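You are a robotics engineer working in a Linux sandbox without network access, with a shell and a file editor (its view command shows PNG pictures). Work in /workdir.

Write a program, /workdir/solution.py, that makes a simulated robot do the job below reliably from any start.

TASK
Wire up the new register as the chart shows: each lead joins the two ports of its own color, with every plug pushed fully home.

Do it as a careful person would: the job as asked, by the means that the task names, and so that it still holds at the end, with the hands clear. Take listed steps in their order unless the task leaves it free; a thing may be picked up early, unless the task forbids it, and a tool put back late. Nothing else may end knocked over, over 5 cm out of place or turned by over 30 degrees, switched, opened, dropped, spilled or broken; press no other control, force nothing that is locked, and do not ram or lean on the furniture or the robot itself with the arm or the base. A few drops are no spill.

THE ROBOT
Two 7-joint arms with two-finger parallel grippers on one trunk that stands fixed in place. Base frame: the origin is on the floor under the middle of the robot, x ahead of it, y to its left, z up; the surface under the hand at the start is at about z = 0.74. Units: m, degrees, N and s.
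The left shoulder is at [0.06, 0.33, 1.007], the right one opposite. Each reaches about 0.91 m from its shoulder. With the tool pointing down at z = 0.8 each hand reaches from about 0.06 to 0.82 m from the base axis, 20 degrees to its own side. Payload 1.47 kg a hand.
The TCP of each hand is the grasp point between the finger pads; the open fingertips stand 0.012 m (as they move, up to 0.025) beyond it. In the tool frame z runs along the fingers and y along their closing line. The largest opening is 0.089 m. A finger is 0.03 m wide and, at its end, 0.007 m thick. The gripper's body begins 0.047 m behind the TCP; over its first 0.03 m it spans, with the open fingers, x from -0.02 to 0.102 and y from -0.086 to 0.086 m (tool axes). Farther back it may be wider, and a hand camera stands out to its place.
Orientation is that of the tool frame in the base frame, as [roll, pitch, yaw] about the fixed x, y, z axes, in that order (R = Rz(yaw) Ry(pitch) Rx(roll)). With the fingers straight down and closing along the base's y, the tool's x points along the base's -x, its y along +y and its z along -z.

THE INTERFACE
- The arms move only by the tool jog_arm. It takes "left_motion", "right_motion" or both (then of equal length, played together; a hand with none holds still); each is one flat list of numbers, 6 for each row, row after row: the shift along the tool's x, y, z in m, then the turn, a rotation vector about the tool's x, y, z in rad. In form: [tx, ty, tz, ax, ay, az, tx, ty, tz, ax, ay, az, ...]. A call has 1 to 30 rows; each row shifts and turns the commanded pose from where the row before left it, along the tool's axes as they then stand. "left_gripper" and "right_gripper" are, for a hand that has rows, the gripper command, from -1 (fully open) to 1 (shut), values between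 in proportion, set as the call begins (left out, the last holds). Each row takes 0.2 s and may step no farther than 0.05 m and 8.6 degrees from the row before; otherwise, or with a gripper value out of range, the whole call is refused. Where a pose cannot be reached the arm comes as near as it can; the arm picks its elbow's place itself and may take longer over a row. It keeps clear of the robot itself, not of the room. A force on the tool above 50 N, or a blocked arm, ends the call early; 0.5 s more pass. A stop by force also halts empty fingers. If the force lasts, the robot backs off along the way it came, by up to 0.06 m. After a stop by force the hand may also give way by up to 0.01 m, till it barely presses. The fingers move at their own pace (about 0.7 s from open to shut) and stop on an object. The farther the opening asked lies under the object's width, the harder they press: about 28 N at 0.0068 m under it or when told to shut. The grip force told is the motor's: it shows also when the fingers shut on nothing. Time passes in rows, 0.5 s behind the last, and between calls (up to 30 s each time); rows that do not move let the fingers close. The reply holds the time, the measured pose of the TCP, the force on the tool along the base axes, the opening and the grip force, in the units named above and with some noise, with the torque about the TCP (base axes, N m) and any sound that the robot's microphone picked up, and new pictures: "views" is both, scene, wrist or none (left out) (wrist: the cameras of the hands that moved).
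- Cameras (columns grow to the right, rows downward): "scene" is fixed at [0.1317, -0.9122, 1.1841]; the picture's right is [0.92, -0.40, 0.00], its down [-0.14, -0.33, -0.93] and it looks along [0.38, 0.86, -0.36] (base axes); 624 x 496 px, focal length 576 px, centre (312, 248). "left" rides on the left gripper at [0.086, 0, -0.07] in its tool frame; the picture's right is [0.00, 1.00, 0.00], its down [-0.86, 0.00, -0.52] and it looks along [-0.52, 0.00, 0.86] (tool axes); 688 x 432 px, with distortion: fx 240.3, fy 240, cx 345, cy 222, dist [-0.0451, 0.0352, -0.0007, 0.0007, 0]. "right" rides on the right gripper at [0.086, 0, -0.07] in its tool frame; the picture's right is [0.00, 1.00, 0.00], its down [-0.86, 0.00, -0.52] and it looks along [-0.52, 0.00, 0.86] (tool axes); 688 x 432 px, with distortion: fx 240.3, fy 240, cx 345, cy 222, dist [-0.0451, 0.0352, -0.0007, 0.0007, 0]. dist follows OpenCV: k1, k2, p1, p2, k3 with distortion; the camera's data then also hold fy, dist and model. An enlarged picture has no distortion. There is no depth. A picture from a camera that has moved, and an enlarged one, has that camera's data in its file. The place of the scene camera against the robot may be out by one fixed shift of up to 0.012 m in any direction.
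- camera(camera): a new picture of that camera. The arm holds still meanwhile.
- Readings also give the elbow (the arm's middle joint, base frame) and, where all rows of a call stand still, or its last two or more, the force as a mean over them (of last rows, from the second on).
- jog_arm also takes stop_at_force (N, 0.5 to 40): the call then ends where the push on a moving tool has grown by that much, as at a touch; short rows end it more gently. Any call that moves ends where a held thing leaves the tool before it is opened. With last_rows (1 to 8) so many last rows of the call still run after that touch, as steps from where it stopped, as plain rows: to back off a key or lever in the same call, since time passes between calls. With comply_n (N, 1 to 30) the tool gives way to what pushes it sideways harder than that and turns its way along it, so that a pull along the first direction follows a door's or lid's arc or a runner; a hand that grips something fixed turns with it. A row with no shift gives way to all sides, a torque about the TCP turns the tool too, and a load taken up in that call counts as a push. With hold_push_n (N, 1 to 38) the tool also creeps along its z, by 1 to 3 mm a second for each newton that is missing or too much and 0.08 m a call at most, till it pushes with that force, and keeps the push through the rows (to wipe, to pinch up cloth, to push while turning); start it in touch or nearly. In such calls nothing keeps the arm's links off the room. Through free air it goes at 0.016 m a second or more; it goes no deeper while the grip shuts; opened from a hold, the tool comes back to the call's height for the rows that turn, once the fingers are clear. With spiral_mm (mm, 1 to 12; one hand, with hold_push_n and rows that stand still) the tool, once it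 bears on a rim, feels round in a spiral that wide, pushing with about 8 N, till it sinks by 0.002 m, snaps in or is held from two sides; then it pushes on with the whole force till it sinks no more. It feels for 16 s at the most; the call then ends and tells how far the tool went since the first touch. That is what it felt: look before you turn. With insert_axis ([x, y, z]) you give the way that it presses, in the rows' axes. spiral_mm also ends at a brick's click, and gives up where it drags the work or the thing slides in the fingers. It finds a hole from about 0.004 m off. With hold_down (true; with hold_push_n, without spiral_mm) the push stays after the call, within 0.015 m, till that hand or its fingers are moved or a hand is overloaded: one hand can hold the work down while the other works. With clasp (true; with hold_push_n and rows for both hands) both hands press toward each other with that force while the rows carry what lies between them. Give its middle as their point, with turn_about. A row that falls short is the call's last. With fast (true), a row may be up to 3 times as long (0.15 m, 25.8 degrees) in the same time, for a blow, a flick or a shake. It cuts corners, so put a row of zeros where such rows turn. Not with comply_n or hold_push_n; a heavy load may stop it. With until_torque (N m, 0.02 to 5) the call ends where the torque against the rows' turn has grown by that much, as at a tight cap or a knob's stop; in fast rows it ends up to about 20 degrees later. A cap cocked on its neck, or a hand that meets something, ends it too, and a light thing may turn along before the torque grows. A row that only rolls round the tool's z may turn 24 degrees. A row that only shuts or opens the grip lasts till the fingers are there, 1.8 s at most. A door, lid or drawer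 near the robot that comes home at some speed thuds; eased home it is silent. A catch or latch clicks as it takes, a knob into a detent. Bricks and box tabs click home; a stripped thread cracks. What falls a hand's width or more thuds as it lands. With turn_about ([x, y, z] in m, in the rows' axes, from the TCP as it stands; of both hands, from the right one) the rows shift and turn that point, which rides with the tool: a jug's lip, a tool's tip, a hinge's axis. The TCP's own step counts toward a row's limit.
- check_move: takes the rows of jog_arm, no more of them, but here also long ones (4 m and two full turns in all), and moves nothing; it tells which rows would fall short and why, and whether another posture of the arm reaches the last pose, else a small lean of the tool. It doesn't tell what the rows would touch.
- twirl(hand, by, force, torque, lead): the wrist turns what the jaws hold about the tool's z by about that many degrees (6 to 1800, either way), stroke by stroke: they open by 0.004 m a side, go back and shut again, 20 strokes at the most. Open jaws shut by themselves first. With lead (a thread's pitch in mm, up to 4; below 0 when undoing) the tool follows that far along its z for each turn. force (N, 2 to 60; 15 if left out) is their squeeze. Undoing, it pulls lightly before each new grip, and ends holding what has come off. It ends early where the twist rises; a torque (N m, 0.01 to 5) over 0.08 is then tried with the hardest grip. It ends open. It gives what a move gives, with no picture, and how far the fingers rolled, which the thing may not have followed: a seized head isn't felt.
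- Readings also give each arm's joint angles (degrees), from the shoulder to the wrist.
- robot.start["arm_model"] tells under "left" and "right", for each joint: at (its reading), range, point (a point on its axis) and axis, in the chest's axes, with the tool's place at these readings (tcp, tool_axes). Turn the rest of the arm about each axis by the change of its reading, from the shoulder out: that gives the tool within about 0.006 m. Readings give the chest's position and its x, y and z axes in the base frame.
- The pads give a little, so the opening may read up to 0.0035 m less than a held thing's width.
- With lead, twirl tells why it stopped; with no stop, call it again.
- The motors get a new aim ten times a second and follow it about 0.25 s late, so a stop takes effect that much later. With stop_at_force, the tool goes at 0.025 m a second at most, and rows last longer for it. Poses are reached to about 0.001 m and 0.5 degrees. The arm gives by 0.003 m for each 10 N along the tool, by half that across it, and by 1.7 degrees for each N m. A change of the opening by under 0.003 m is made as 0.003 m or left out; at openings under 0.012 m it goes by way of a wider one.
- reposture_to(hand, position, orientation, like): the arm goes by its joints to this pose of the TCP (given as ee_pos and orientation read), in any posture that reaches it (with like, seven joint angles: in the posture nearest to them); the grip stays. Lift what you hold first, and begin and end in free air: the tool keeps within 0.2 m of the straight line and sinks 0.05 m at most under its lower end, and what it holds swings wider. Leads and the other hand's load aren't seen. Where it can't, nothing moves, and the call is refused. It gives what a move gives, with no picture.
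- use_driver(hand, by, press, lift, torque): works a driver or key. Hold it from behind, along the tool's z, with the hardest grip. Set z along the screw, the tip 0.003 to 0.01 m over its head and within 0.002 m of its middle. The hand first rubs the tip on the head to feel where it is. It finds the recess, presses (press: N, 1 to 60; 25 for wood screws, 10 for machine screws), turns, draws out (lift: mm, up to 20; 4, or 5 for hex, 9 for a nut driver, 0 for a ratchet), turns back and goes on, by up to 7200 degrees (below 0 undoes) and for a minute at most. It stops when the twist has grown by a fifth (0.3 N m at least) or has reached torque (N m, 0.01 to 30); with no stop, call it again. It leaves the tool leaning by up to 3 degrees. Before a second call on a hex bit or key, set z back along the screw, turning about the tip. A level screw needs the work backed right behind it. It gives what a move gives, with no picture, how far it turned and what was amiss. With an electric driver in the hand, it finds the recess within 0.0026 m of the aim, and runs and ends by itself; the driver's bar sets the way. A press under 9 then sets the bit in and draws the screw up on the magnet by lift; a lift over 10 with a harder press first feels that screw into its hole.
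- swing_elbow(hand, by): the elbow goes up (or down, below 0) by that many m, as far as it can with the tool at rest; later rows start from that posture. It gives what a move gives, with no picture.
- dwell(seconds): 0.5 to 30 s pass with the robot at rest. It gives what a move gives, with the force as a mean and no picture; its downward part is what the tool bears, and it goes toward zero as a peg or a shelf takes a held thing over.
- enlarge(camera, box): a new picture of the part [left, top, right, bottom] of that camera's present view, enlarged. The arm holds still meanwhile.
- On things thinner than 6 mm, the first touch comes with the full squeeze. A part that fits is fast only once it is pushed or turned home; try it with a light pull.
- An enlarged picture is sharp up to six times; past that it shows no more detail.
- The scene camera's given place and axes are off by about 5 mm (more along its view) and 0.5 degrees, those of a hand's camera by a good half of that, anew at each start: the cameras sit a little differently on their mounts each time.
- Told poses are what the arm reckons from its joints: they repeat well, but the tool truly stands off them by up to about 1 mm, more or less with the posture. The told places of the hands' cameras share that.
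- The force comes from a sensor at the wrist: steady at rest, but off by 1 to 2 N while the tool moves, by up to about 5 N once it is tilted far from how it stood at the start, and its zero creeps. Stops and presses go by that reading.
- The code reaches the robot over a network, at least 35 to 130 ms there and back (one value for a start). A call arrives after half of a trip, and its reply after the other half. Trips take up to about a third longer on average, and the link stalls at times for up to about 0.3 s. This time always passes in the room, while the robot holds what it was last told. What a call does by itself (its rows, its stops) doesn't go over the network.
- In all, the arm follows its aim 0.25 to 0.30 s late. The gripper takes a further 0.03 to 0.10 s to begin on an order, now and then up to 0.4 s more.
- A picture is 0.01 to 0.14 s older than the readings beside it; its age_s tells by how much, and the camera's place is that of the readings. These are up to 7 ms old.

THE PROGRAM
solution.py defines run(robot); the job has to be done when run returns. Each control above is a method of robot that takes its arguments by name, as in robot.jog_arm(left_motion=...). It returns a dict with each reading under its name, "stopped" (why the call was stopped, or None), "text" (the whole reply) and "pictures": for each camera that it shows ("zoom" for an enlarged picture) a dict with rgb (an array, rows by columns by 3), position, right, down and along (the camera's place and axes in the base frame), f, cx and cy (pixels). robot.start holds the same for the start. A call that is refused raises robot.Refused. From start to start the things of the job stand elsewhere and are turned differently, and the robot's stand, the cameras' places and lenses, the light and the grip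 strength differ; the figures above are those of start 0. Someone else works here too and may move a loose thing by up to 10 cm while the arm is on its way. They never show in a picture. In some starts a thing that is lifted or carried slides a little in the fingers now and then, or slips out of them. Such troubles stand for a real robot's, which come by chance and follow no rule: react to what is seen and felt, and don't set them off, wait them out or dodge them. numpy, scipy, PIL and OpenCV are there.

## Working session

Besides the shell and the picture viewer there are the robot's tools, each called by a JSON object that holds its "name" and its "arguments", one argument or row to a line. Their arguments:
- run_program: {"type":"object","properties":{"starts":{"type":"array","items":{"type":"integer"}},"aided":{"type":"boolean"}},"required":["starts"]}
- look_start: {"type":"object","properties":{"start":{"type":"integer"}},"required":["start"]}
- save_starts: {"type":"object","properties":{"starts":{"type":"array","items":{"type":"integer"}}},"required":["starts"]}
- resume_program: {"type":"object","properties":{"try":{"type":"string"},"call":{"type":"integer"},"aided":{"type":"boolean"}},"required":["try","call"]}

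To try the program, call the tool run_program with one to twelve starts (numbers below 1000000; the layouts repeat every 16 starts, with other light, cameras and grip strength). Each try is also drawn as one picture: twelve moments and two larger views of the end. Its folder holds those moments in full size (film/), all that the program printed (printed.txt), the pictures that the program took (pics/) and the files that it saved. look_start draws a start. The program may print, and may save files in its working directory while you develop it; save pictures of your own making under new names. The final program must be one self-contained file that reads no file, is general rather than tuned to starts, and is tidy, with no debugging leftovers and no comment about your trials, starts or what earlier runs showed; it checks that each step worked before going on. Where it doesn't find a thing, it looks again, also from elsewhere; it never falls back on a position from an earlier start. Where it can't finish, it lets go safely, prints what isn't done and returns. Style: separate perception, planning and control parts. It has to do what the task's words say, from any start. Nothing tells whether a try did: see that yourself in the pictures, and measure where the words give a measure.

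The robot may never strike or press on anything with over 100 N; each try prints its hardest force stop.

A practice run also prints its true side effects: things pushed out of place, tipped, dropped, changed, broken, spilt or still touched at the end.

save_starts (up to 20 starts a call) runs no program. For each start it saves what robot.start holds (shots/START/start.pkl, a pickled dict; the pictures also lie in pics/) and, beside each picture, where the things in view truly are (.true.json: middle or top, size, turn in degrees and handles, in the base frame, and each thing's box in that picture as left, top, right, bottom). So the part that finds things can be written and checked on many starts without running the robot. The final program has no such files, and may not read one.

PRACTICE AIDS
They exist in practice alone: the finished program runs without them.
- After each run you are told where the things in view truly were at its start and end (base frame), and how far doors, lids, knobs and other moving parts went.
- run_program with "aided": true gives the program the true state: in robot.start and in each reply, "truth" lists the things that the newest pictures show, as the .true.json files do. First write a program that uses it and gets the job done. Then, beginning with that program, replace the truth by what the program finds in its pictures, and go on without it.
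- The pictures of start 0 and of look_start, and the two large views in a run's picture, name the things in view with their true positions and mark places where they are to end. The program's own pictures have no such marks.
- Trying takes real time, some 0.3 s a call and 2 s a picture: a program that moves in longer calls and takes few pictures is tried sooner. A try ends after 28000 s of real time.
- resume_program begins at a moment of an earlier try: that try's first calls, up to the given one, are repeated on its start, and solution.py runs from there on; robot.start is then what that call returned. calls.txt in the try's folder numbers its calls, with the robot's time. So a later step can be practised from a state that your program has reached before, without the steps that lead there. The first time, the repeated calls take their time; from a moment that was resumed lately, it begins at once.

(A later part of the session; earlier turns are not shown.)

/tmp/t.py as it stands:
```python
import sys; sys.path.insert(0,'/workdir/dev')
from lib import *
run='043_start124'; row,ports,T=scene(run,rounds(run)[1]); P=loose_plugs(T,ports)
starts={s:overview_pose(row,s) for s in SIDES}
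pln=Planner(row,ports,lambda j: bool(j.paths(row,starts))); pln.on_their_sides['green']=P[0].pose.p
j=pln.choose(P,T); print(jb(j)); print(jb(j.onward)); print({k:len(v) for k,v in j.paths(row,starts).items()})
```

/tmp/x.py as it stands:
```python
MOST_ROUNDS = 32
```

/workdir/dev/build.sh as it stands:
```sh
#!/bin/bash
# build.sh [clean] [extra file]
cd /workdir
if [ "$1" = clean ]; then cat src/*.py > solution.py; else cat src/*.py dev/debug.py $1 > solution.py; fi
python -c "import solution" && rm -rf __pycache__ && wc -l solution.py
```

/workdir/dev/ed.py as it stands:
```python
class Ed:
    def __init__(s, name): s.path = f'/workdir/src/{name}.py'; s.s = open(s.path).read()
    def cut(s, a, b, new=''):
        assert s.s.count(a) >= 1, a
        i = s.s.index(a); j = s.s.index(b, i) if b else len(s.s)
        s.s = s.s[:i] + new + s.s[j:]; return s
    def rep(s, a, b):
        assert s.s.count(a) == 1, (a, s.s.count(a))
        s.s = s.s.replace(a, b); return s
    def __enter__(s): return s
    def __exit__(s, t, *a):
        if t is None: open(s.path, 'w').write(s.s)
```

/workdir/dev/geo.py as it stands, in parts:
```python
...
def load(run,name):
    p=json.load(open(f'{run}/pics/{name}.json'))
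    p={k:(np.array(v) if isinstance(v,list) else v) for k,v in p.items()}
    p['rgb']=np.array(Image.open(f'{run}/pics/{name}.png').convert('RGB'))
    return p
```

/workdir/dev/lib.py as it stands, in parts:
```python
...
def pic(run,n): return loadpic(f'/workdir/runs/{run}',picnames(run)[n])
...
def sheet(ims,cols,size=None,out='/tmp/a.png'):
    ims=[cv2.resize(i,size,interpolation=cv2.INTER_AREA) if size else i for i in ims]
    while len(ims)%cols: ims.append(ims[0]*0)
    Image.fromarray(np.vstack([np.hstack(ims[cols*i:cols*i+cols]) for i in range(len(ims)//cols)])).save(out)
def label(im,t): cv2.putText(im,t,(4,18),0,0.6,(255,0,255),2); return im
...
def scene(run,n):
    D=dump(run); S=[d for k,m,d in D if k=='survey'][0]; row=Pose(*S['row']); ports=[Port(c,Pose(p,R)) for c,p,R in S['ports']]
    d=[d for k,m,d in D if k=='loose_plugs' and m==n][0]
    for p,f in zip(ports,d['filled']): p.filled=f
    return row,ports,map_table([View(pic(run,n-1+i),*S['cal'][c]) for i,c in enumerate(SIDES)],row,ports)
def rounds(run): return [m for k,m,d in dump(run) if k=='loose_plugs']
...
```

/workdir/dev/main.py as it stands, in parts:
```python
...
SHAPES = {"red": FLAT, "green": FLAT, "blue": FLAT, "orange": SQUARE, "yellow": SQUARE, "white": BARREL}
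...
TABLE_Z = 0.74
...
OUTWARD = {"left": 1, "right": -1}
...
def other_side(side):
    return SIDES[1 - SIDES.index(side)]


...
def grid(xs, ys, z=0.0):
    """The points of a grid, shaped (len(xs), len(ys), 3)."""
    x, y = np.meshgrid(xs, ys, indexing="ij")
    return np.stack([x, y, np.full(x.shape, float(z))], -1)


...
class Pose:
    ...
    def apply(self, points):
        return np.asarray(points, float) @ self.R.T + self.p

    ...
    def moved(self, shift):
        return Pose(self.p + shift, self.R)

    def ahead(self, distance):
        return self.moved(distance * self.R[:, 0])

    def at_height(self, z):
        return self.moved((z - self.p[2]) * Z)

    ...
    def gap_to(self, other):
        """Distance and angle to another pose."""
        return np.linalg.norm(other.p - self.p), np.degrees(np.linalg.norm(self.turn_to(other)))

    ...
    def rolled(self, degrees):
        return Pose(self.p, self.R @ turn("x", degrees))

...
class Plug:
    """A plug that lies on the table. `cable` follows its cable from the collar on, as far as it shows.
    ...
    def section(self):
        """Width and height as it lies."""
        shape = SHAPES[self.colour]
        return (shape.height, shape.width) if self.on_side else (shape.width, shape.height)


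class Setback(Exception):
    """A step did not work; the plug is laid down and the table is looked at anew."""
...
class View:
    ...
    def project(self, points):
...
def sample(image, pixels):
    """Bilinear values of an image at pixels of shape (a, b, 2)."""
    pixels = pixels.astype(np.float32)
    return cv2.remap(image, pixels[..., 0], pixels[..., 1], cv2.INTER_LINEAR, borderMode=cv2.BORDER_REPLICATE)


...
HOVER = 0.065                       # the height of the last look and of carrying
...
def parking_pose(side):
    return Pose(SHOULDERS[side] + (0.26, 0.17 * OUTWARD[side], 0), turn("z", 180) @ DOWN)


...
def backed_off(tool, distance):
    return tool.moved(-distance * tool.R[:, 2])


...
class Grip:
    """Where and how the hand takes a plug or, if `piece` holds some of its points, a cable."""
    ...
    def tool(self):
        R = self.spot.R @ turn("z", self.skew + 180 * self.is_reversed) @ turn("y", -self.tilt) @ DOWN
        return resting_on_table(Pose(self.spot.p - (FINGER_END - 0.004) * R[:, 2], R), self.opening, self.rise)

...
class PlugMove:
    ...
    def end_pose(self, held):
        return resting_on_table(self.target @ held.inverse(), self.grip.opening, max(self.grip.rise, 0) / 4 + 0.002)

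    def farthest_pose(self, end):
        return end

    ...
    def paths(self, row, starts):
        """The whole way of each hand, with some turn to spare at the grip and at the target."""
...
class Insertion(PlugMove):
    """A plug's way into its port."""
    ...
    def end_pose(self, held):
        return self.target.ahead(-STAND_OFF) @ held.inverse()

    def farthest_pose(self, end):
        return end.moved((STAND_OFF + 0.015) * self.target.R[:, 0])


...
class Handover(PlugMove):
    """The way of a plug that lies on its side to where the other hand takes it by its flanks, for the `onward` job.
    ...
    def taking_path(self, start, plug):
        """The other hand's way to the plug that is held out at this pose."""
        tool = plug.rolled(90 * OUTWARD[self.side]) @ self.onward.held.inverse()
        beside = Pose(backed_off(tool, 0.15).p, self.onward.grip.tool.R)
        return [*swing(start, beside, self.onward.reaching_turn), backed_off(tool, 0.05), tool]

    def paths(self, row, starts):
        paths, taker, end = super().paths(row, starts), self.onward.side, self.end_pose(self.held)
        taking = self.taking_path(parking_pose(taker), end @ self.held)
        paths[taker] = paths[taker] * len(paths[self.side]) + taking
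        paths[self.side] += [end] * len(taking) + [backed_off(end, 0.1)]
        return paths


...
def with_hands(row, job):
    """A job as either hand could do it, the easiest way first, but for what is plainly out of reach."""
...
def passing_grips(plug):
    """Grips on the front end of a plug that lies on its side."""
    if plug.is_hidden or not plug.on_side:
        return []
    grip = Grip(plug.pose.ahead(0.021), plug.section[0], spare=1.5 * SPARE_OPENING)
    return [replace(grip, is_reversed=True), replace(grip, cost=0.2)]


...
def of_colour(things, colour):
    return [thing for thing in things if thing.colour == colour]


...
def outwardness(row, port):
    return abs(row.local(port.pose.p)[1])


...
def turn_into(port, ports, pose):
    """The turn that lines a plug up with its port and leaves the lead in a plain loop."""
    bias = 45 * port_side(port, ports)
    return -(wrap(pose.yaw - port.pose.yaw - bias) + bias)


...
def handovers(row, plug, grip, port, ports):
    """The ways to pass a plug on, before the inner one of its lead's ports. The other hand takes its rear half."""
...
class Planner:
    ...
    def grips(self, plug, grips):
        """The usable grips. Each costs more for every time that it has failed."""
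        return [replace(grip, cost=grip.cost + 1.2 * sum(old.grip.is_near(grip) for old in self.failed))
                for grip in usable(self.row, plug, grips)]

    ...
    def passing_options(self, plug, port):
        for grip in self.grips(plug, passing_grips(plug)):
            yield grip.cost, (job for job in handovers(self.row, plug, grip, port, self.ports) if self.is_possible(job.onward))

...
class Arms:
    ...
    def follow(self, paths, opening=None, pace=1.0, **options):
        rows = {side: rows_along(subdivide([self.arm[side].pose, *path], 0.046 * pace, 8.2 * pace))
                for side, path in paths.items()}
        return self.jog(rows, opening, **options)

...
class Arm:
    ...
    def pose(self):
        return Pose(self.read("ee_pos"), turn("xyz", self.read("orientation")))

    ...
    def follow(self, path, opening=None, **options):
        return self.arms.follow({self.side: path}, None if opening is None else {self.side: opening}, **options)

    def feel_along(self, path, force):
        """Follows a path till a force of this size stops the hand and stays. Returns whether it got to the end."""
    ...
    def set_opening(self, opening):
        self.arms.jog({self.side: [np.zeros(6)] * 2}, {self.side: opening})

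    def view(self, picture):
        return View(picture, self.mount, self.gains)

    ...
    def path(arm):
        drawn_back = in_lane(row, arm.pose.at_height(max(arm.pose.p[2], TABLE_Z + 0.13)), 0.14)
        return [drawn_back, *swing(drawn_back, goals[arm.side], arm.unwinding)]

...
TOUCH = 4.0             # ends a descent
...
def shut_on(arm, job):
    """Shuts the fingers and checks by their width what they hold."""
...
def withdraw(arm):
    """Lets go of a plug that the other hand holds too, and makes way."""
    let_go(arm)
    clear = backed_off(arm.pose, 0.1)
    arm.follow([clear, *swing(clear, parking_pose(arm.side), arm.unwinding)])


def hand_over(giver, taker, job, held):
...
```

```bash
cd /workdir; grep -E "#(26|27|3[0-3]) t" runs/042_start124/log.txt | cut -c1-170 | head -3; grep -E "#(6[3-9]|7[0-9]) t" runs/044_start124/log.txt | cut -c1-190; python - <<'EOF'
import sys; sys.path.insert(0,'/workdir/dev')
from lib import *
a=pic('044_start124',33)['rgb']; b=pic('044_start124',34)['rgb']
sheet([a,cv2.resize(b,(790,496))],2)
st=pickle.load(open('shots/0/start.pkl','rb')); m=st['arm_model']['left']; print(m['range'])
EOF
```

```text
   #26 t1259.3 jog27 L [414.5, -110.9, 831.5] [179.7, 4.9, 158.7] F[-0.4, -0.7, 0.0] w28.1 q[32.0, 27.0, 22.0, 108.0, -18.0, 44.0, -137.0] R [320.7, -499.9, 1006.6] [-179
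   #30 t1264.5 jog2 L [413.4, -112.2, 766.6] [-179.9, 5.0, 163.3] F[-0.2, -0.4, 0.1] w10.8 q[34.0, 34.0, 19.0, 109.0, -22.0, 36.0, -129.0] {'left_gripper': 1.0}  
   #31 t1265.7 jog2 L [413.4, -112.2, 766.6] [-179.9, 5.0, 163.3] F[-0.3, -0.2, 0.2] w20.8 q[34.0, 34.0, 19.0, 109.0, -22.0, 36.0, -129.0] {'left_gripper': 0.533}  
   #63 t1349.9 jog14 R [400.7, -133.6, 851.8] [134.8, 0.1, -179.9] F[-1.2, -1.2, 1.0] w10.8 q[-86.0, 70.0, 84.0, 152.0, -50.0, 32.0, -139.0] {'stop_at_force': 6.0}  
   #64 t1357.3 jog30 L [347.2, -63.6, 898.8] [-142.2, 10.3, -172.1] F[-0.3, -0.4, 0.8] w27.6 q[128.0, -15.0, -77.0, 152.0, 2.0, -6.0, -132.0] {'left_gripper': np.float64(0.371)}  
   #65 t1358.2 jog1 L [350.3, -75.5, 887.0] [-134.6, 9.0, -170.9] F[-0.7, -0.4, 0.3] w27.6 {'left_gripper': np.float64(0.371)}  
   #66 t1360.8 jog2 L [362.5, -108.9, 853.5] [-134.2, 9.2, -170.4] F[-0.4, 0.0, 0.7] w27.6 q[172.0, -29.0, -119.0, 146.0, 7.0, -24.0, -142.0] {'stop_at_force': 4.0}  
   #69 t1362.4 jog2 L [361.7, -109.4, 853.6] [-134.2, 9.2, -170.1] F[-1.7, -1.0, 3.2] w18.4 q[173.0, -28.0, -119.0, 147.0, 8.0, -24.0, -141.0] {'left_gripper': 1.0}  
   #70 t1363.7 jog2 R [400.9, -133.7, 851.2] [135.1, 0.2, -179.8] F[-1.0, -1.1, 1.0] w20.8 q[-85.0, 70.0, 84.0, 152.0, -50.0, 33.0, -139.0] {'right_gripper': 0.524}  
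   #71 t1365.7 jog1 R [400.8, -158.0, 876.4] [135.1, 0.1, -179.8] F[-1.2, -1.2, 1.0] w20.8 {'stop_at_force': 12.0}  
   #72 t1372.4 jog30 R [319.5, -500.8, 1005.3] [-179.7, -0.2, -0.2] F[-0.8, -0.2, 0.2] w20.8 q[-155.0, 50.0, 137.0, 138.0, -31.0, 83.0, -2.0]   
   #73 t1375.7 jog2 L [361.9, -109.0, 918.4] [-134.3, 9.5, -170.4] F[-0.2, -0.4, 0.1] w18.0 q[151.0, -20.0, -97.0, 147.0, 4.0, -13.0, -133.0] {'stop_at_force': 6.0}  
   #74 t1381.0 jog16 L [455.7, -119.7, 918.7] [180.0, 13.0, -179.4] F[-0.6, -0.2, 0.1] w18.0 q[176.0, -61.0, -92.0, 94.0, -74.0, 86.0, -90.0] {'stop_at_force': 6.0}  
   #75 t1382.6 jog1 L [431.6, -120.3, 918.5] [180.0, 13.0, -179.4] F[-0.2, 0.0, -0.1] w18.0 {'stop_at_force': 6.0}  
   #76 t1389.1 jog4 L [432.6, -120.6, 773.1] [-179.6, 13.2, -179.3] F[-0.1, 0.1, 0.0] w18.0 q[175.0, -78.0, -97.0, 103.0, -93.0, 82.0, -80.0] {'stop_at_force': 4.0}  
   #77 t1390.4 jog2 L [432.5, -120.5, 773.0] [-179.6, 13.2, -179.3] F[-0.2, -0.1, -0.1] w28.1 q[175.0, -78.0, -97.0, 103.0, -93.0, 82.0, -80.0] {'left_gripper': 0.371}  
   #78 t1392.5 jog1 L [424.1, -120.3, 807.7] [-179.6, 13.3, -179.3] F[-0.5, -0.2, 0.0] w28.1 {'stop_at_force': 12.0}  
   #79 t1401.1 jog6 L [426.4, -120.5, 1001.2] [-179.6, 13.2, -179.3] F[-0.7, -0.2, 0.0] w28.1 q[175.0, -50.0, -90.0, 92.0, -63.0, 88.0, -92.0] {'stop_at_force': 4.0}  
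[[-175.0, 175.0], [-116.0, 118.0], [-175.0, 175.0], [-3.0, 181.0], [-175.0, 175.0], [-95.0, 178.0], [-175.0, 175.0]]
```

View /tmp/a.png

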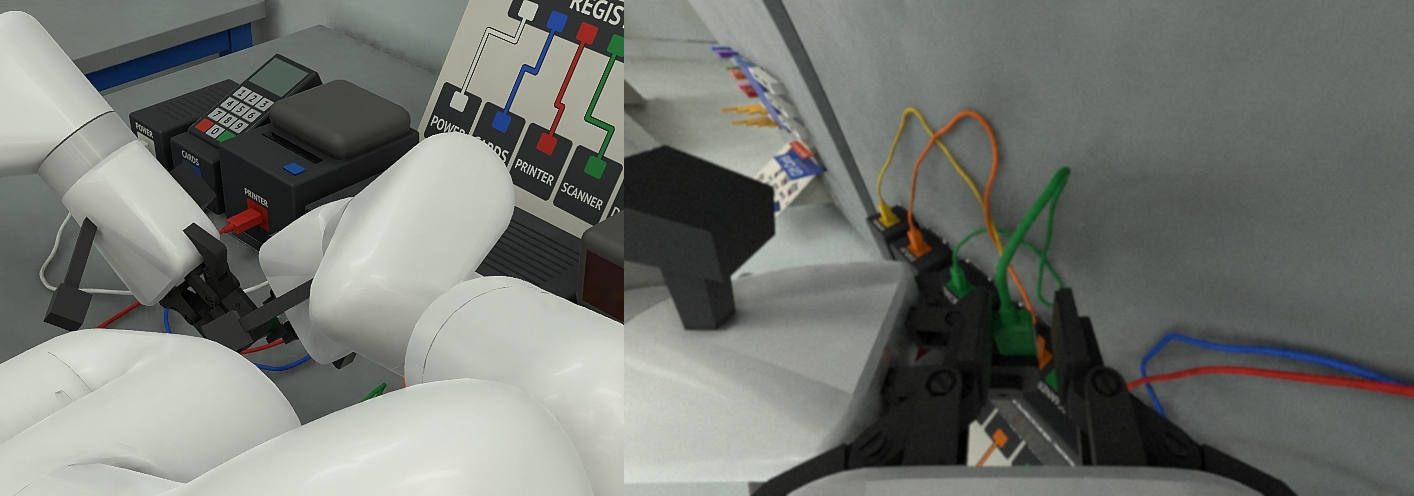

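```bash
cd /workdir; cat > /tmp/e.py <<'EOF'
import sys; sys.path.insert(0,'/workdir/dev')
from ed import Ed
with Ed('40_plan') as e:
    e.rep("        beside = Pose(backed_off(tool, 0.15).p, self.onward.grip.tool.R)\n", "        beside = Pose(tool.p - 0.11 * OUTWARD[self.side] * Y, self.onward.grip.tool.R)\n")
    e.cut('''        paths, taker, end = super()''', '''

@dataclass
class Haul''', '''        giving, end, parking = super().paths(row, starts)[self.side], self.end_pose(self.held), parking_pose(self.onward.side)
        *approach, tool = self.taking_path(parking, end @ self.held)
        onward = self.onward.end_pose(self.onward.held)
        return {self.side: [*giving, end, backed_off(end, 0.1), Pose(parking_pose(self.side).p, self.grip.tool.R)],
                self.onward.side: [*[parking] * (len(giving) - len(approach)), *approach, *[tool] * 3,
                                   tool.moved(HOVER * Z), onward.moved(2 * HOVER * Z), self.onward.farthest_pose(onward)]}
''')
    e.cut('''    """The ways to pass a plug on''', "\n\ndef cable_course", '''    """The ways to pass a plug on, near the inner one of its lead's ports. The other hand takes its rear half."""
    inner = min(of_colour(ports, port.colour), key=lambda own: outwardness(row, own))
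    for depth, across in ((0.11, 0), (0.13, 0.06), (0.13, -0.06)):
        meeting = inner.pose @ Pose(np.array([-depth, across, HOVER]))
        flat = Plug(plug.colour, meeting.at_height(TABLE_Z + SHAPES[plug.colour].height / 2))
        rear_grip = Grip(flat.pose.ahead(-0.013), flat.section[0], tilt=13, rise=-0.004, spare=grip.spare)
        for onward in with_hands(row, Insertion(flat, rear_grip, flat.pose, port.seat, 0, port=port)):
            side, turned = other_side(onward.side), turn_into(port, ports, plug.pose)
            giving = Handover(plug, grip, plug.pose, meeting.rolled(-45 * OUTWARD[side]), turned, onward=onward)
            yield from (replace(job, cost=(job.cost + onward.cost) / 2 + abs(across))
                        for job in with_hands(row, giving) if job.side == side)
''')
    e.cut("    def passing_options", "    def moving_options", '''    def passing_options(self, plug, port):
        return [(grip.cost, handovers(self.row, plug, grip, port, self.ports)) for grip in self.grips(plug, passing_grips(plug))]

''')
EOF
python /tmp/e.py; python /tmp/t.py; python dev/res.py 034_124:623:3
```

```text
right green[419, -112]h-22SIDE body[ 438. -120.] t0 e0 c0.20 -> Handover [ 440. -122.]h-0 turns 158 22 cost 0.17
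left green[440, -122]h-0 body[ 427. -122.] t13 e0 c0.00 -> Insertion [ 534. -122.]h-0 turns -180 0 cost 0.18
{'right': 21, 'left': 24}
2141 solution.py
```

{"name": "resume_program", "arguments": {
  "try": "034_start124",
  "call": 623,
  "aided": true
}}

```text
start 124: the program ran to its end; ended at 1337 s after 51 calls; force stops 0; side effects: none; picture: runs/045_start124/film.png
truly, at the start (base frame, m): white lead middle [0.35, 0.121, 0.743]; white plug middle [0.34, -0.048, 0.746], turned -177.0 degrees; white plug middle [0.376, 0.008, 0.746], turned -177.0 degrees; blue lead middle [0.412, -0.325, 0.744]; blue plug middle [0.454, -0.159, 0.745], turned -24.0 degrees; blue plug middle [0.47, -0.231, 0.745], turned -8.0 degrees; red lead middle [0.291, 0.16, 0.743]; red plug middle [0.275, -0.008, 0.745], turned -179.0 degrees; red plug middle [0.314, 0.046, 0.745], turned -179.0 degrees; green lead middle [0.386, -0.34, 0.744]; green plug middle [0.367, -0.172, 0.745], turned -2.0 degrees; green plug middle [0.404, -0.227, 0.746], turned -2.0 degrees; orange lead middle [0.494, 0.134, 0.743]; orange plug middle [0.446, -0.027, 0.747], turned 163.0 degrees; orange plug middle [0.499, 0.014, 0.747], turned 163.0 degrees; yellow lead middle [0.254, -0.307, 0.742]
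truly, at the end (base frame, m): white lead middle [0.42, 0.173, 0.757]; white plug middle [0.534, 0.01, 0.776], turned -90.0 degrees; white plug middle [0.534, 0.325, 0.776], turned -89.0 degrees; blue lead middle [0.44, 0.049, 0.756]; blue plug middle [0.533, 0.234, 0.776], turned -87.0 degrees; blue plug middle [0.533, -0.033, 0.775], turned -92.0 degrees; red lead middle [0.404, 0.04, 0.753]; red plug middle [0.533, -0.078, 0.776], turned -90.0 degrees; red plug middle [0.533, 0.118, 0.775], turned -90.0 degrees; green lead middle [0.421, -0.19, 0.754]; green plug middle [0.387, -0.073, 0.752], turned -166.0 degrees; green plug middle [0.533, -0.305, 0.775], turned -90.0 degrees; orange lead middle [0.416, -0.3, 0.756]; orange plug middle [0.535, -0.166, 0.776], turned -89.0 degrees; yellow lead middle [0.42, -0.366, 0.755]; yellow plug middle [0.535, -0.21, 0.776], turned -90.0 degrees
green lead: the plug lies on its side; looking again.
green lead: the fingers did not get a clean hold; looking again.
green lead: the plug lies on its side; looking again.
open ports ['green']
clock 1336.7 calls 51
```

```bash
cd /workdir; grep -v -E "look_over|camera|jog1 " runs/045_start124/log.txt | sed -n '/SETBACK/,$p' | sed -n '5,42p' | cut -c1-180
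```

```text
loose_plugs: green[419.0, -113.0]h-22SIDE filled o11 g11 y11 w11 o11 y11 w11 b11 r11 b11 r11 (0.2s)
   #16 check every row is in reach 1.4s
choose_job: right green[419.0, -113.0]h-22SIDE body[438.0, -121.0] t0 e0 c0.20 -> Handover [440.0, -122.0]h-0 turns 158 22 cost 0.17 (0.2s)
   #17 t1249.7 jog23 L [320.6, 500.6, 1006.0] [179.9, -0.1, 0.0] F[-0.3, -0.3, 0.1] w88.8 q[-18.0, -34.0, -12.0, 140.0, -7.0, 73.0, -26.0] R [438.9, -119.9, 829.1] [-179.9, -0.1, 1
look_at_grip: green[420.0, -115.0]h-16SIDE obs 0.00 moved [1.4, 0.6, 0.0] [0.0, 0.0, 5.8] (0.5s)
   #19 t1251.4 jog2 R [439.2, -121.6, 804.4] [-179.8, -0.1, 163.6] F[-0.9, -0.3, 0.3] w25.6 q[11.0, 10.0, 17.0, 136.0, -5.0, 35.0, -131.0] {'right_gripper': np.float64(0.416)}  
   #21 t1255.1 jog2 R [439.7, -120.8, 765.8] [179.7, 0.1, 163.8] F[-0.8, -0.5, 0.2] w11.2 q[12.0, 16.0, 16.0, 137.0, -8.0, 28.0, -129.0] {'right_gripper': 1.0}  
take_hold: entry 0 w 0.0112 z 0.7658 [21.0, -0.0, 16.5] [180.0, 0.0, 180.0] (0.0s)
   #22 t1258.4 jog2 R [440.5, -120.2, 831.0] [179.7, 0.1, 163.8] F[-1.0, -0.3, 0.1] w11.2 q[10.0, 6.0, 18.0, 135.0, -3.0, 39.0, -133.0] {'stop_at_force': 6.0}  
   #23 t1263.4 jog14 R [459.7, -134.3, 852.0] [135.1, -0.2, 179.8] F[-1.0, -1.2, 0.7] w11.2 q[-77.0, 69.0, 83.0, 141.0, -44.0, 34.0, -144.0] {'stop_at_force': 6.0}  
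   #24 t1270.3 jog30 L [409.2, -63.5, 882.0] [-141.9, 10.0, -172.4] F[-0.4, -0.7, 0.1] w32.8 q[-24.0, 18.0, 76.0, 140.0, 44.0, -3.0, -175.0] {'left_gripper': np.float64(0.258)}  
   #26 t1273.8 jog2 L [420.5, -109.8, 852.7] [-134.2, 8.9, -171.0] F[-0.4, -0.5, 0.4] w32.8 q[-13.0, 38.0, 67.0, 136.0, 29.0, -18.0, -170.0] {'stop_at_force': 4.0}  
   #27 t1275.1 jog2 L [419.7, -110.3, 853.0] [-134.0, 8.6, -170.8] F[-1.8, -2.5, 2.0] w18.8 q[-13.0, 38.0, 67.0, 136.0, 29.0, -18.0, -170.0] {'left_gripper': 1.0}  
   #28 t1276.3 jog2 L [420.7, -109.4, 852.8] [-134.4, 9.0, -171.3] F[-0.6, -0.7, 0.3] w28.4 q[-13.0, 38.0, 67.0, 136.0, 29.0, -17.0, -171.0] {'left_gripper': 0.353}  
   #30 t1285.2 jog30 L [321.0, 480.6, 1001.7] [179.6, 0.2, -6.5] F[-0.4, -0.4, 0.1] w28.4 q[-154.0, 50.0, 139.0, 140.0, -30.0, 83.0, -6.0]   
   #33 t1290.9 jog2 R [450.7, -133.8, 776.1] [135.1, 0.1, 179.9] F[-0.7, -1.1, 1.2] w10.8 q[-71.0, 70.0, 69.0, 141.0, -52.0, 25.0, -146.0] {'stop_at_force': 4.0}  
   #34 t1292.1 jog2 R [450.6, -133.8, 776.2] [135.1, 0.1, 179.9] F[-1.0, -1.4, 1.1] w20.8 q[-71.0, 70.0, 69.0, 141.0, -52.0, 25.0, -146.0] {'right_gripper': 0.533}  
   #36 t1303.8 jog6 R [450.2, -159.3, 1020.3] [135.1, 0.1, 179.9] F[-1.2, -1.2, 1.0] w20.8 q[-87.0, 69.0, 110.0, 134.0, -29.0, 56.0, -139.0] {'stop_at_force': 4.0}  
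do_job: SETBACK the fingers did not get a clean hold
   #37 t1310.1 jog28 L [353.5, 172.5, 1010.0] [-180.0, -16.1, 0.3] F[-0.3, -0.3, 0.0] w88.8 q[-118.0, 44.0, 158.0, 147.0, -29.0, 65.0, 54.0] R [351.2, -368.5, 1008.5] [-179.9, -15.
   #38 t1314.3 rep0 L [351.7, 172.5, 1009.5] [179.9, -16.1, -0.1] F[-0.1, -0.4, 0.3] w88.8 q[1.0, -46.0, 26.0, 149.0, 14.0, 59.0, 17.0] {'hand': 'left', 'position': [0.351628719216
   #39 t1319.0 rep0 R [350.8, -368.2, 1009.3] [180.0, -15.9, -0.1] F[-0.9, -0.6, 0.0] w88.8 q[-1.0, -52.0, -6.0, 155.0, -4.0, 61.0, -4.0] {'hand': 'right', 'position': [0.350903960
loose_plugs: green[386.0, -74.0]h20SIDE filled o11 g11 y11 w11 o11 y11 w11 b11 r11 b11 r11 (0.3s)
   #42 check every row is in reach 0.7s
choose_job: left green[386.0, -74.0]h20 body[382.0, -76.0] t5 e0 c0.00 -> Insertion [534.0, -122.0]h-0 turns -160 -20 cost 0.22 (0.3s)
   #43 t1325.8 jog22 L [379.9, -76.4, 831.6] [-179.9, 4.9, -160.2] F[-0.5, -0.2, 0.2] w28.1 q[21.0, 22.0, 34.0, 117.0, -24.0, 46.0, -90.0] R [319.7, -499.7, 1006.5] [179.8, -0.3, 0
look_at_grip: green[389.0, -72.0]h15 obs 1.50 moved [3.4, 1.4, -3.5] [0.0, 0.0, -5.3] (0.6s)
   #45 t1327.7 jog2 L [363.7, -79.5, 805.5] [-179.9, 4.9, -165.3] F[-0.8, -0.1, 0.1] w28.1 q[22.0, 24.0, 34.0, 120.0, -27.0, 42.0, -91.0] {'left_gripper': np.float64(0.371)}  
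   #49 t1333.3 jog2 L [382.5, -74.0, 766.8] [-179.9, 4.9, -165.5] F[-0.2, -0.7, 0.3] w11.2 q[23.0, 30.0, 30.0, 118.0, -32.0, 38.0, -90.0] {'left_gripper': 1.0}  
take_hold: SETBACK the plug lies on its side
   #50 t1334.6 jog2 L [382.5, -74.0, 766.8] [-179.9, 4.9, -165.5] F[-0.2, -0.5, 0.1] w20.8 q[23.0, 30.0, 30.0, 118.0, -32.0, 38.0, -90.0] {'left_gripper': 0.524}  
do_job: SETBACK the plug lies on its side
```

```bash
cd /workdir; cat > /tmp/e.py <<'EOF'
import sys; sys.path.insert(0,'/workdir/dev')
from ed import Ed
with Ed('40_plan') as e:
    e.rep('''        if isinstance(setback, LiesOtherwise):
            self.on_their_sides[colour] = 0 if job.plug.on_side else job.plug.pose.p
''', '''        if isinstance(setback, LiesOtherwise):
            self.on_their_sides[colour] = None if job.plug.on_side else job.plug.pose.p
''')
    e.rep('''        plug.on_side = bool(np.linalg.norm(self.on_their_sides.get(plug.colour, 0) - plug.pose.p) < 0.03)
''', '''        plug.on_side = self.is_on_side(plug)
''')
    e.rep('''    def needs_towing(''', '''    def is_on_side(self, plug):
        """Whether a plug was felt to lie on its side, and has stayed put or still looks so."""
        place = self.on_their_sides.get(plug.colour)
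        return place is not None and bool(plug.on_side or np.linalg.norm(place - plug.pose.p) < 0.02)

    def needs_towing(''')
with Ed('50_control') as e:
    e.cut("def hand_over", "def tip_in_port", '''def hand_over(giver, taker, job, held):
    """The giver lets go only if the taker's fingers have shut on the plug."""
    *approach, tool = job.taking_path(taker.pose, giver.pose @ held)
    if taker.follow(approach, job.onward.grip.opening):
        taker.feel_along([tool], TOUCH)
    if taker.pose.gap_to(tool)[0] < 0.003:
        taker.set_opening(0)
    if abs(taker.width - job.onward.grip.width) > 0.003:
        withdraw(taker)
        raise Setback("the other hand did not get hold of it")
    withdraw(giver)


''')
    e.rep('''job.onward, job.onward.held
''', '''job.onward, job.onward.held
            shut_on(arm, job)
''')
EOF
python /tmp/e.py; python dev/res.py 034_124:623:3
```

```text
2146 solution.py
```

{"name": "resume_program", "arguments": {
  "try": "034_start124",
  "call": 623,
  "aided": true
}}

```text
start 124: the program ran to its end; ended at 1330 s after 56 calls; force stops 0; side effects: none; picture: runs/046_start124/film.png
truly, at the start (base frame, m): white lead middle [0.35, 0.121, 0.743]; white plug middle [0.34, -0.048, 0.746], turned -177.0 degrees; white plug middle [0.376, 0.008, 0.746], turned -177.0 degrees; blue lead middle [0.412, -0.325, 0.744]; blue plug middle [0.454, -0.159, 0.745], turned -24.0 degrees; blue plug middle [0.47, -0.231, 0.745], turned -8.0 degrees; red lead middle [0.291, 0.16, 0.743]; red plug middle [0.275, -0.008, 0.745], turned -179.0 degrees; red plug middle [0.314, 0.046, 0.745], turned -179.0 degrees; green lead middle [0.386, -0.34, 0.744]; green plug middle [0.367, -0.172, 0.745],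 turned -2.0 degrees; green plug middle [0.404, -0.227, 0.746], turned -2.0 degrees; orange lead middle [0.494, 0.134, 0.743]; orange plug middle [0.446, -0.027, 0.747], turned 163.0 degrees; orange plug middle [0.499, 0.014, 0.747], turned 163.0 degrees; yellow lead middle [0.254, -0.307, 0.742]
truly, at the end (base frame, m): white lead middle [0.42, 0.173, 0.757]; white plug middle [0.534, 0.01, 0.776], turned -90.0 degrees; white plug middle [0.534, 0.325, 0.776], turned -89.0 degrees; blue lead middle [0.44, 0.049, 0.756]; blue plug middle [0.533, 0.234, 0.776], turned -87.0 degrees; blue plug middle [0.533, -0.033, 0.775], turned -92.0 degrees; red lead middle [0.404, 0.04, 0.753]; red plug middle [0.533, -0.078, 0.776], turned -90.0 degrees; red plug middle [0.533, 0.118, 0.775], turned -90.0 degrees; green lead middle [0.454, -0.183, 0.757]; green plug middle [0.533, -0.122, 0.776], turned 90.0 degrees; green plug middle [0.533, -0.305, 0.775], turned -90.0 degrees; orange lead middle [0.416, -0.3, 0.756]; orange plug middle [0.535, -0.415, 0.776], turned -90.0 degrees; orange plug middle [0.535, -0.166, 0.776], turned -89.0 degrees; yellow lead middle [0.42, -0.366, 0.755]
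green lead: the plug lies on its side; looking again.
open ports []
clock 1329.3 calls 56
```

```bash
cd /workdir; grep -v -E "look_over|camera|jog1 " runs/046_start124/log.txt | sed -n '/take_hold: entry/,$p' | sed -n '3,32p' | cut -c1-180
```

```text
   #23 t1263.8 jog14 R [460.4, -133.6, 852.5] [135.2, 0.0, -179.7] F[-1.1, -1.2, 0.9] w10.8 q[-76.0, 69.0, 83.0, 140.0, -44.0, 34.0, -144.0] {'stop_at_force': 6.0}  
   #24 t1270.7 jog30 L [410.4, -62.5, 881.4] [-141.9, 10.1, -172.0] F[-0.6, -0.6, 0.4] w32.8 q[-23.0, 18.0, 75.0, 141.0, 45.0, -3.0, -176.0] {'left_gripper': np.float64(0.258)}  
   #26 t1274.2 jog2 L [422.3, -109.1, 853.7] [-133.9, 9.2, -170.5] F[-0.5, -0.6, 0.3] w32.8 q[-13.0, 38.0, 67.0, 137.0, 28.0, -18.0, -169.0] {'stop_at_force': 4.0}  
   #27 t1275.4 jog2 L [421.4, -109.6, 853.8] [-133.8, 8.8, -170.3] F[-2.3, -2.3, 1.5] w18.4 q[-13.0, 38.0, 67.0, 137.0, 28.0, -18.0, -169.0] {'left_gripper': 1.0}  
   #28 t1276.7 jog2 R [460.4, -134.1, 852.3] [134.7, 0.1, 179.9] F[-1.1, -1.1, 1.1] w20.8 q[-77.0, 69.0, 82.0, 141.0, -44.0, 34.0, -144.0] {'right_gripper': 0.533}  
   #30 t1285.5 jog30 R [322.4, -499.9, 1008.8] [179.9, 0.1, -0.1] F[-0.4, -0.8, 0.3] w20.8 q[-154.0, 49.0, 137.0, 138.0, -31.0, 83.0, -2.0]   
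   #31 t1286.5 jog2 L [422.1, -109.5, 853.5] [-133.9, 9.2, -170.5] F[-0.6, -0.7, 0.2] w18.4 q[-13.0, 38.0, 67.0, 137.0, 28.0, -18.0, -169.0] {'left_gripper': 1.0}  
   #32 t1289.8 jog2 L [421.9, -109.5, 918.9] [-133.9, 9.2, -170.5] F[-0.6, -0.7, 0.1] w18.0 q[-22.0, 25.0, 76.0, 137.0, 29.0, -8.0, -163.0] {'stop_at_force': 6.0}  
   #33 t1299.2 jog16 L [477.5, -121.9, 792.7] [-179.9, 13.1, -179.9] F[-0.3, -0.2, 0.4] w18.0 q[33.0, 37.0, 19.0, 100.0, -33.0, 41.0, -108.0] {'stop_at_force': 6.0}  
measure_held_plug: [1.1, -0.3, 0.2] [-0.0, -0.7, 0.0] (0.4s)
held_truth: [([0.494, -0.122, 0.775], 90, [0.769, 0.781])]
measure_port: [2.7, 0.1, 0.0] [0.0, 0.0, 0.0] at [552.3, -122.1, 775.7] [0.0, 0.0, -0.1] (0.1s)
push_home: True green tip [8.6, -0.5, -0.5] (0.0s)
   #51 t1316.0 jog2 L [517.5, -120.7, 794.6] [-179.7, 12.9, 179.8] F[-0.3, -0.1, 0.1] w28.1 q[31.0, 41.0, 19.0, 93.0, -32.0, 43.0, -112.0] {'left_gripper': 0.371}  
do_job: OK (1.3s)
   #53 t1324.5 jog29 L [350.4, 171.1, 1008.2] [179.9, -16.1, 0.1] F[0.0, -0.2, 0.1] w88.8 q[-7.0, -49.0, 33.0, 148.0, 22.0, 62.0, 11.0] R [350.5, -367.5, 1009.3] [179.8, -15.9, 0.2
   #54 t1329.3 rep0 R [351.4, -367.9, 1008.7] [179.9, -16.0, -0.2] F[-1.0, -0.7, 0.0] w88.8 q[-1.0, -52.0, -6.0, 155.0, -4.0, 61.0, -4.0] {'hand': 'right', 'position': [0.350903960
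```

```bash
cd /workdir; python - <<'EOF'
import sys; sys.path.insert(0,'/workdir/dev')
from lib import *
ims=[]
for s in (1,4,11,12,13):
    run=f'035_start{s}'; row,ports,T=scene(run,rounds(run)[0]); t=T[1]
    P=row.apply(grid(np.arange(0,-0.26,-0.00065),np.arange(0.0,-0.42,-0.00065),0.004))
    im=sample(t.view.rgb,t.view.project(P)); im=np.clip(im*170/np.median(im),0,255).astype('u1')
    ims.append(label(np.ascontiguousarray(im),str(s)))
sheet(ims,3)
EOF
```

```text
(no output)
```

View /tmp/a.png

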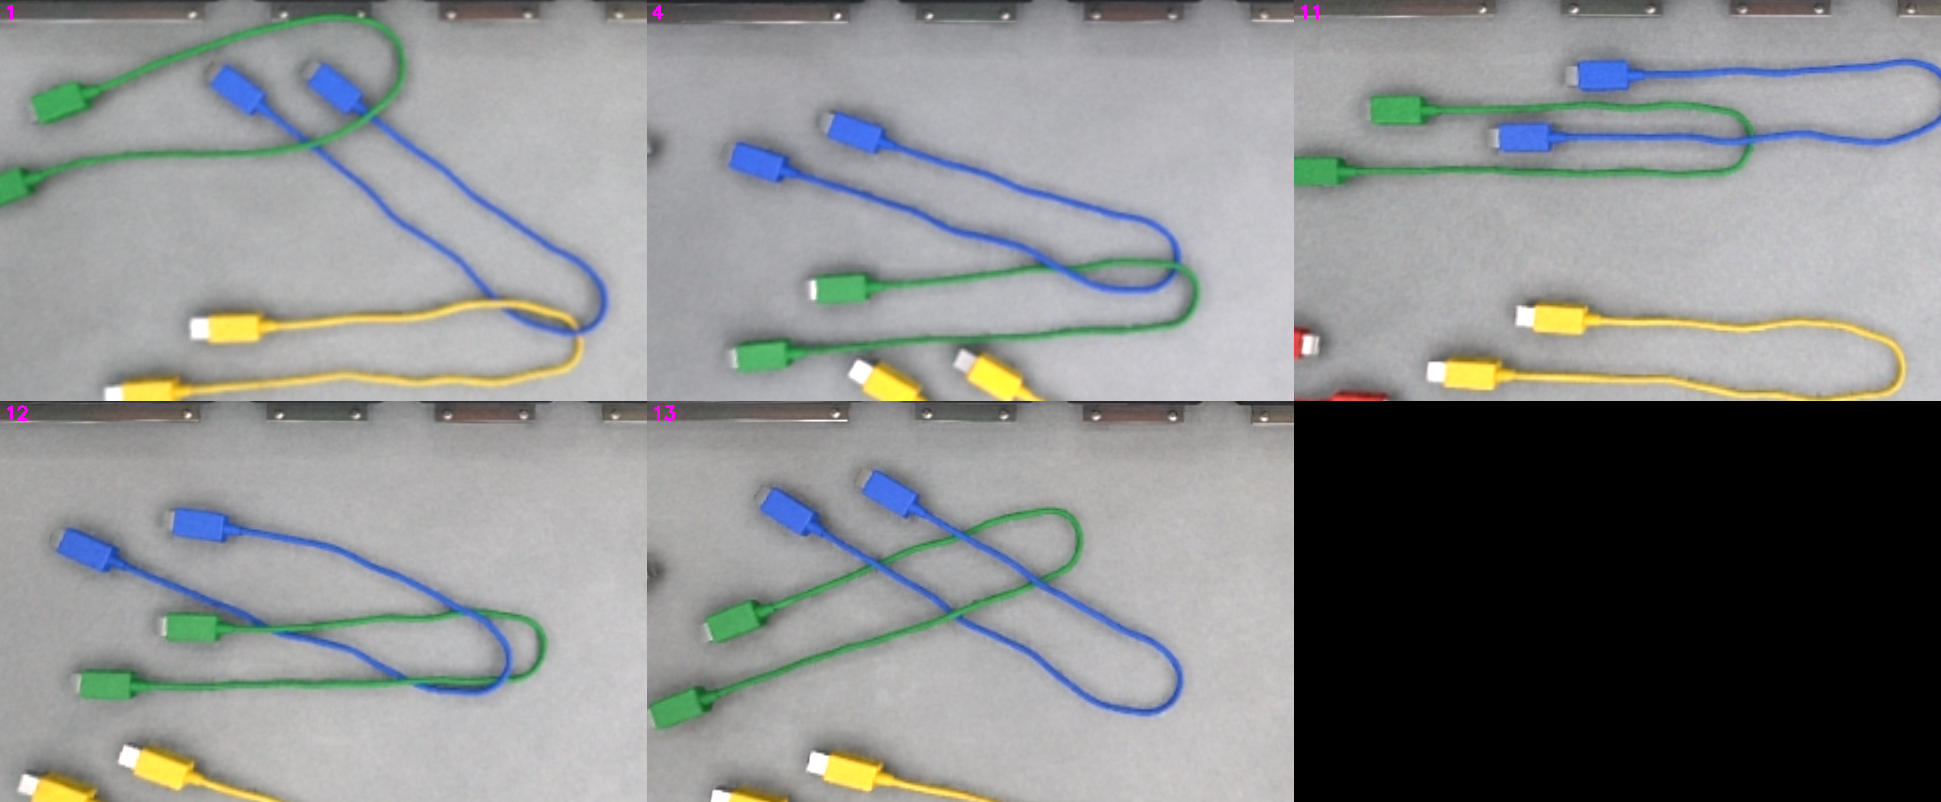

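```bash
cd /workdir; echo "MOST_ROUNDS = 36" > /tmp/x.py; dev/build.sh /tmp/x.py; cp -r src old/src_v13
```

```text
2130 solution.py
```

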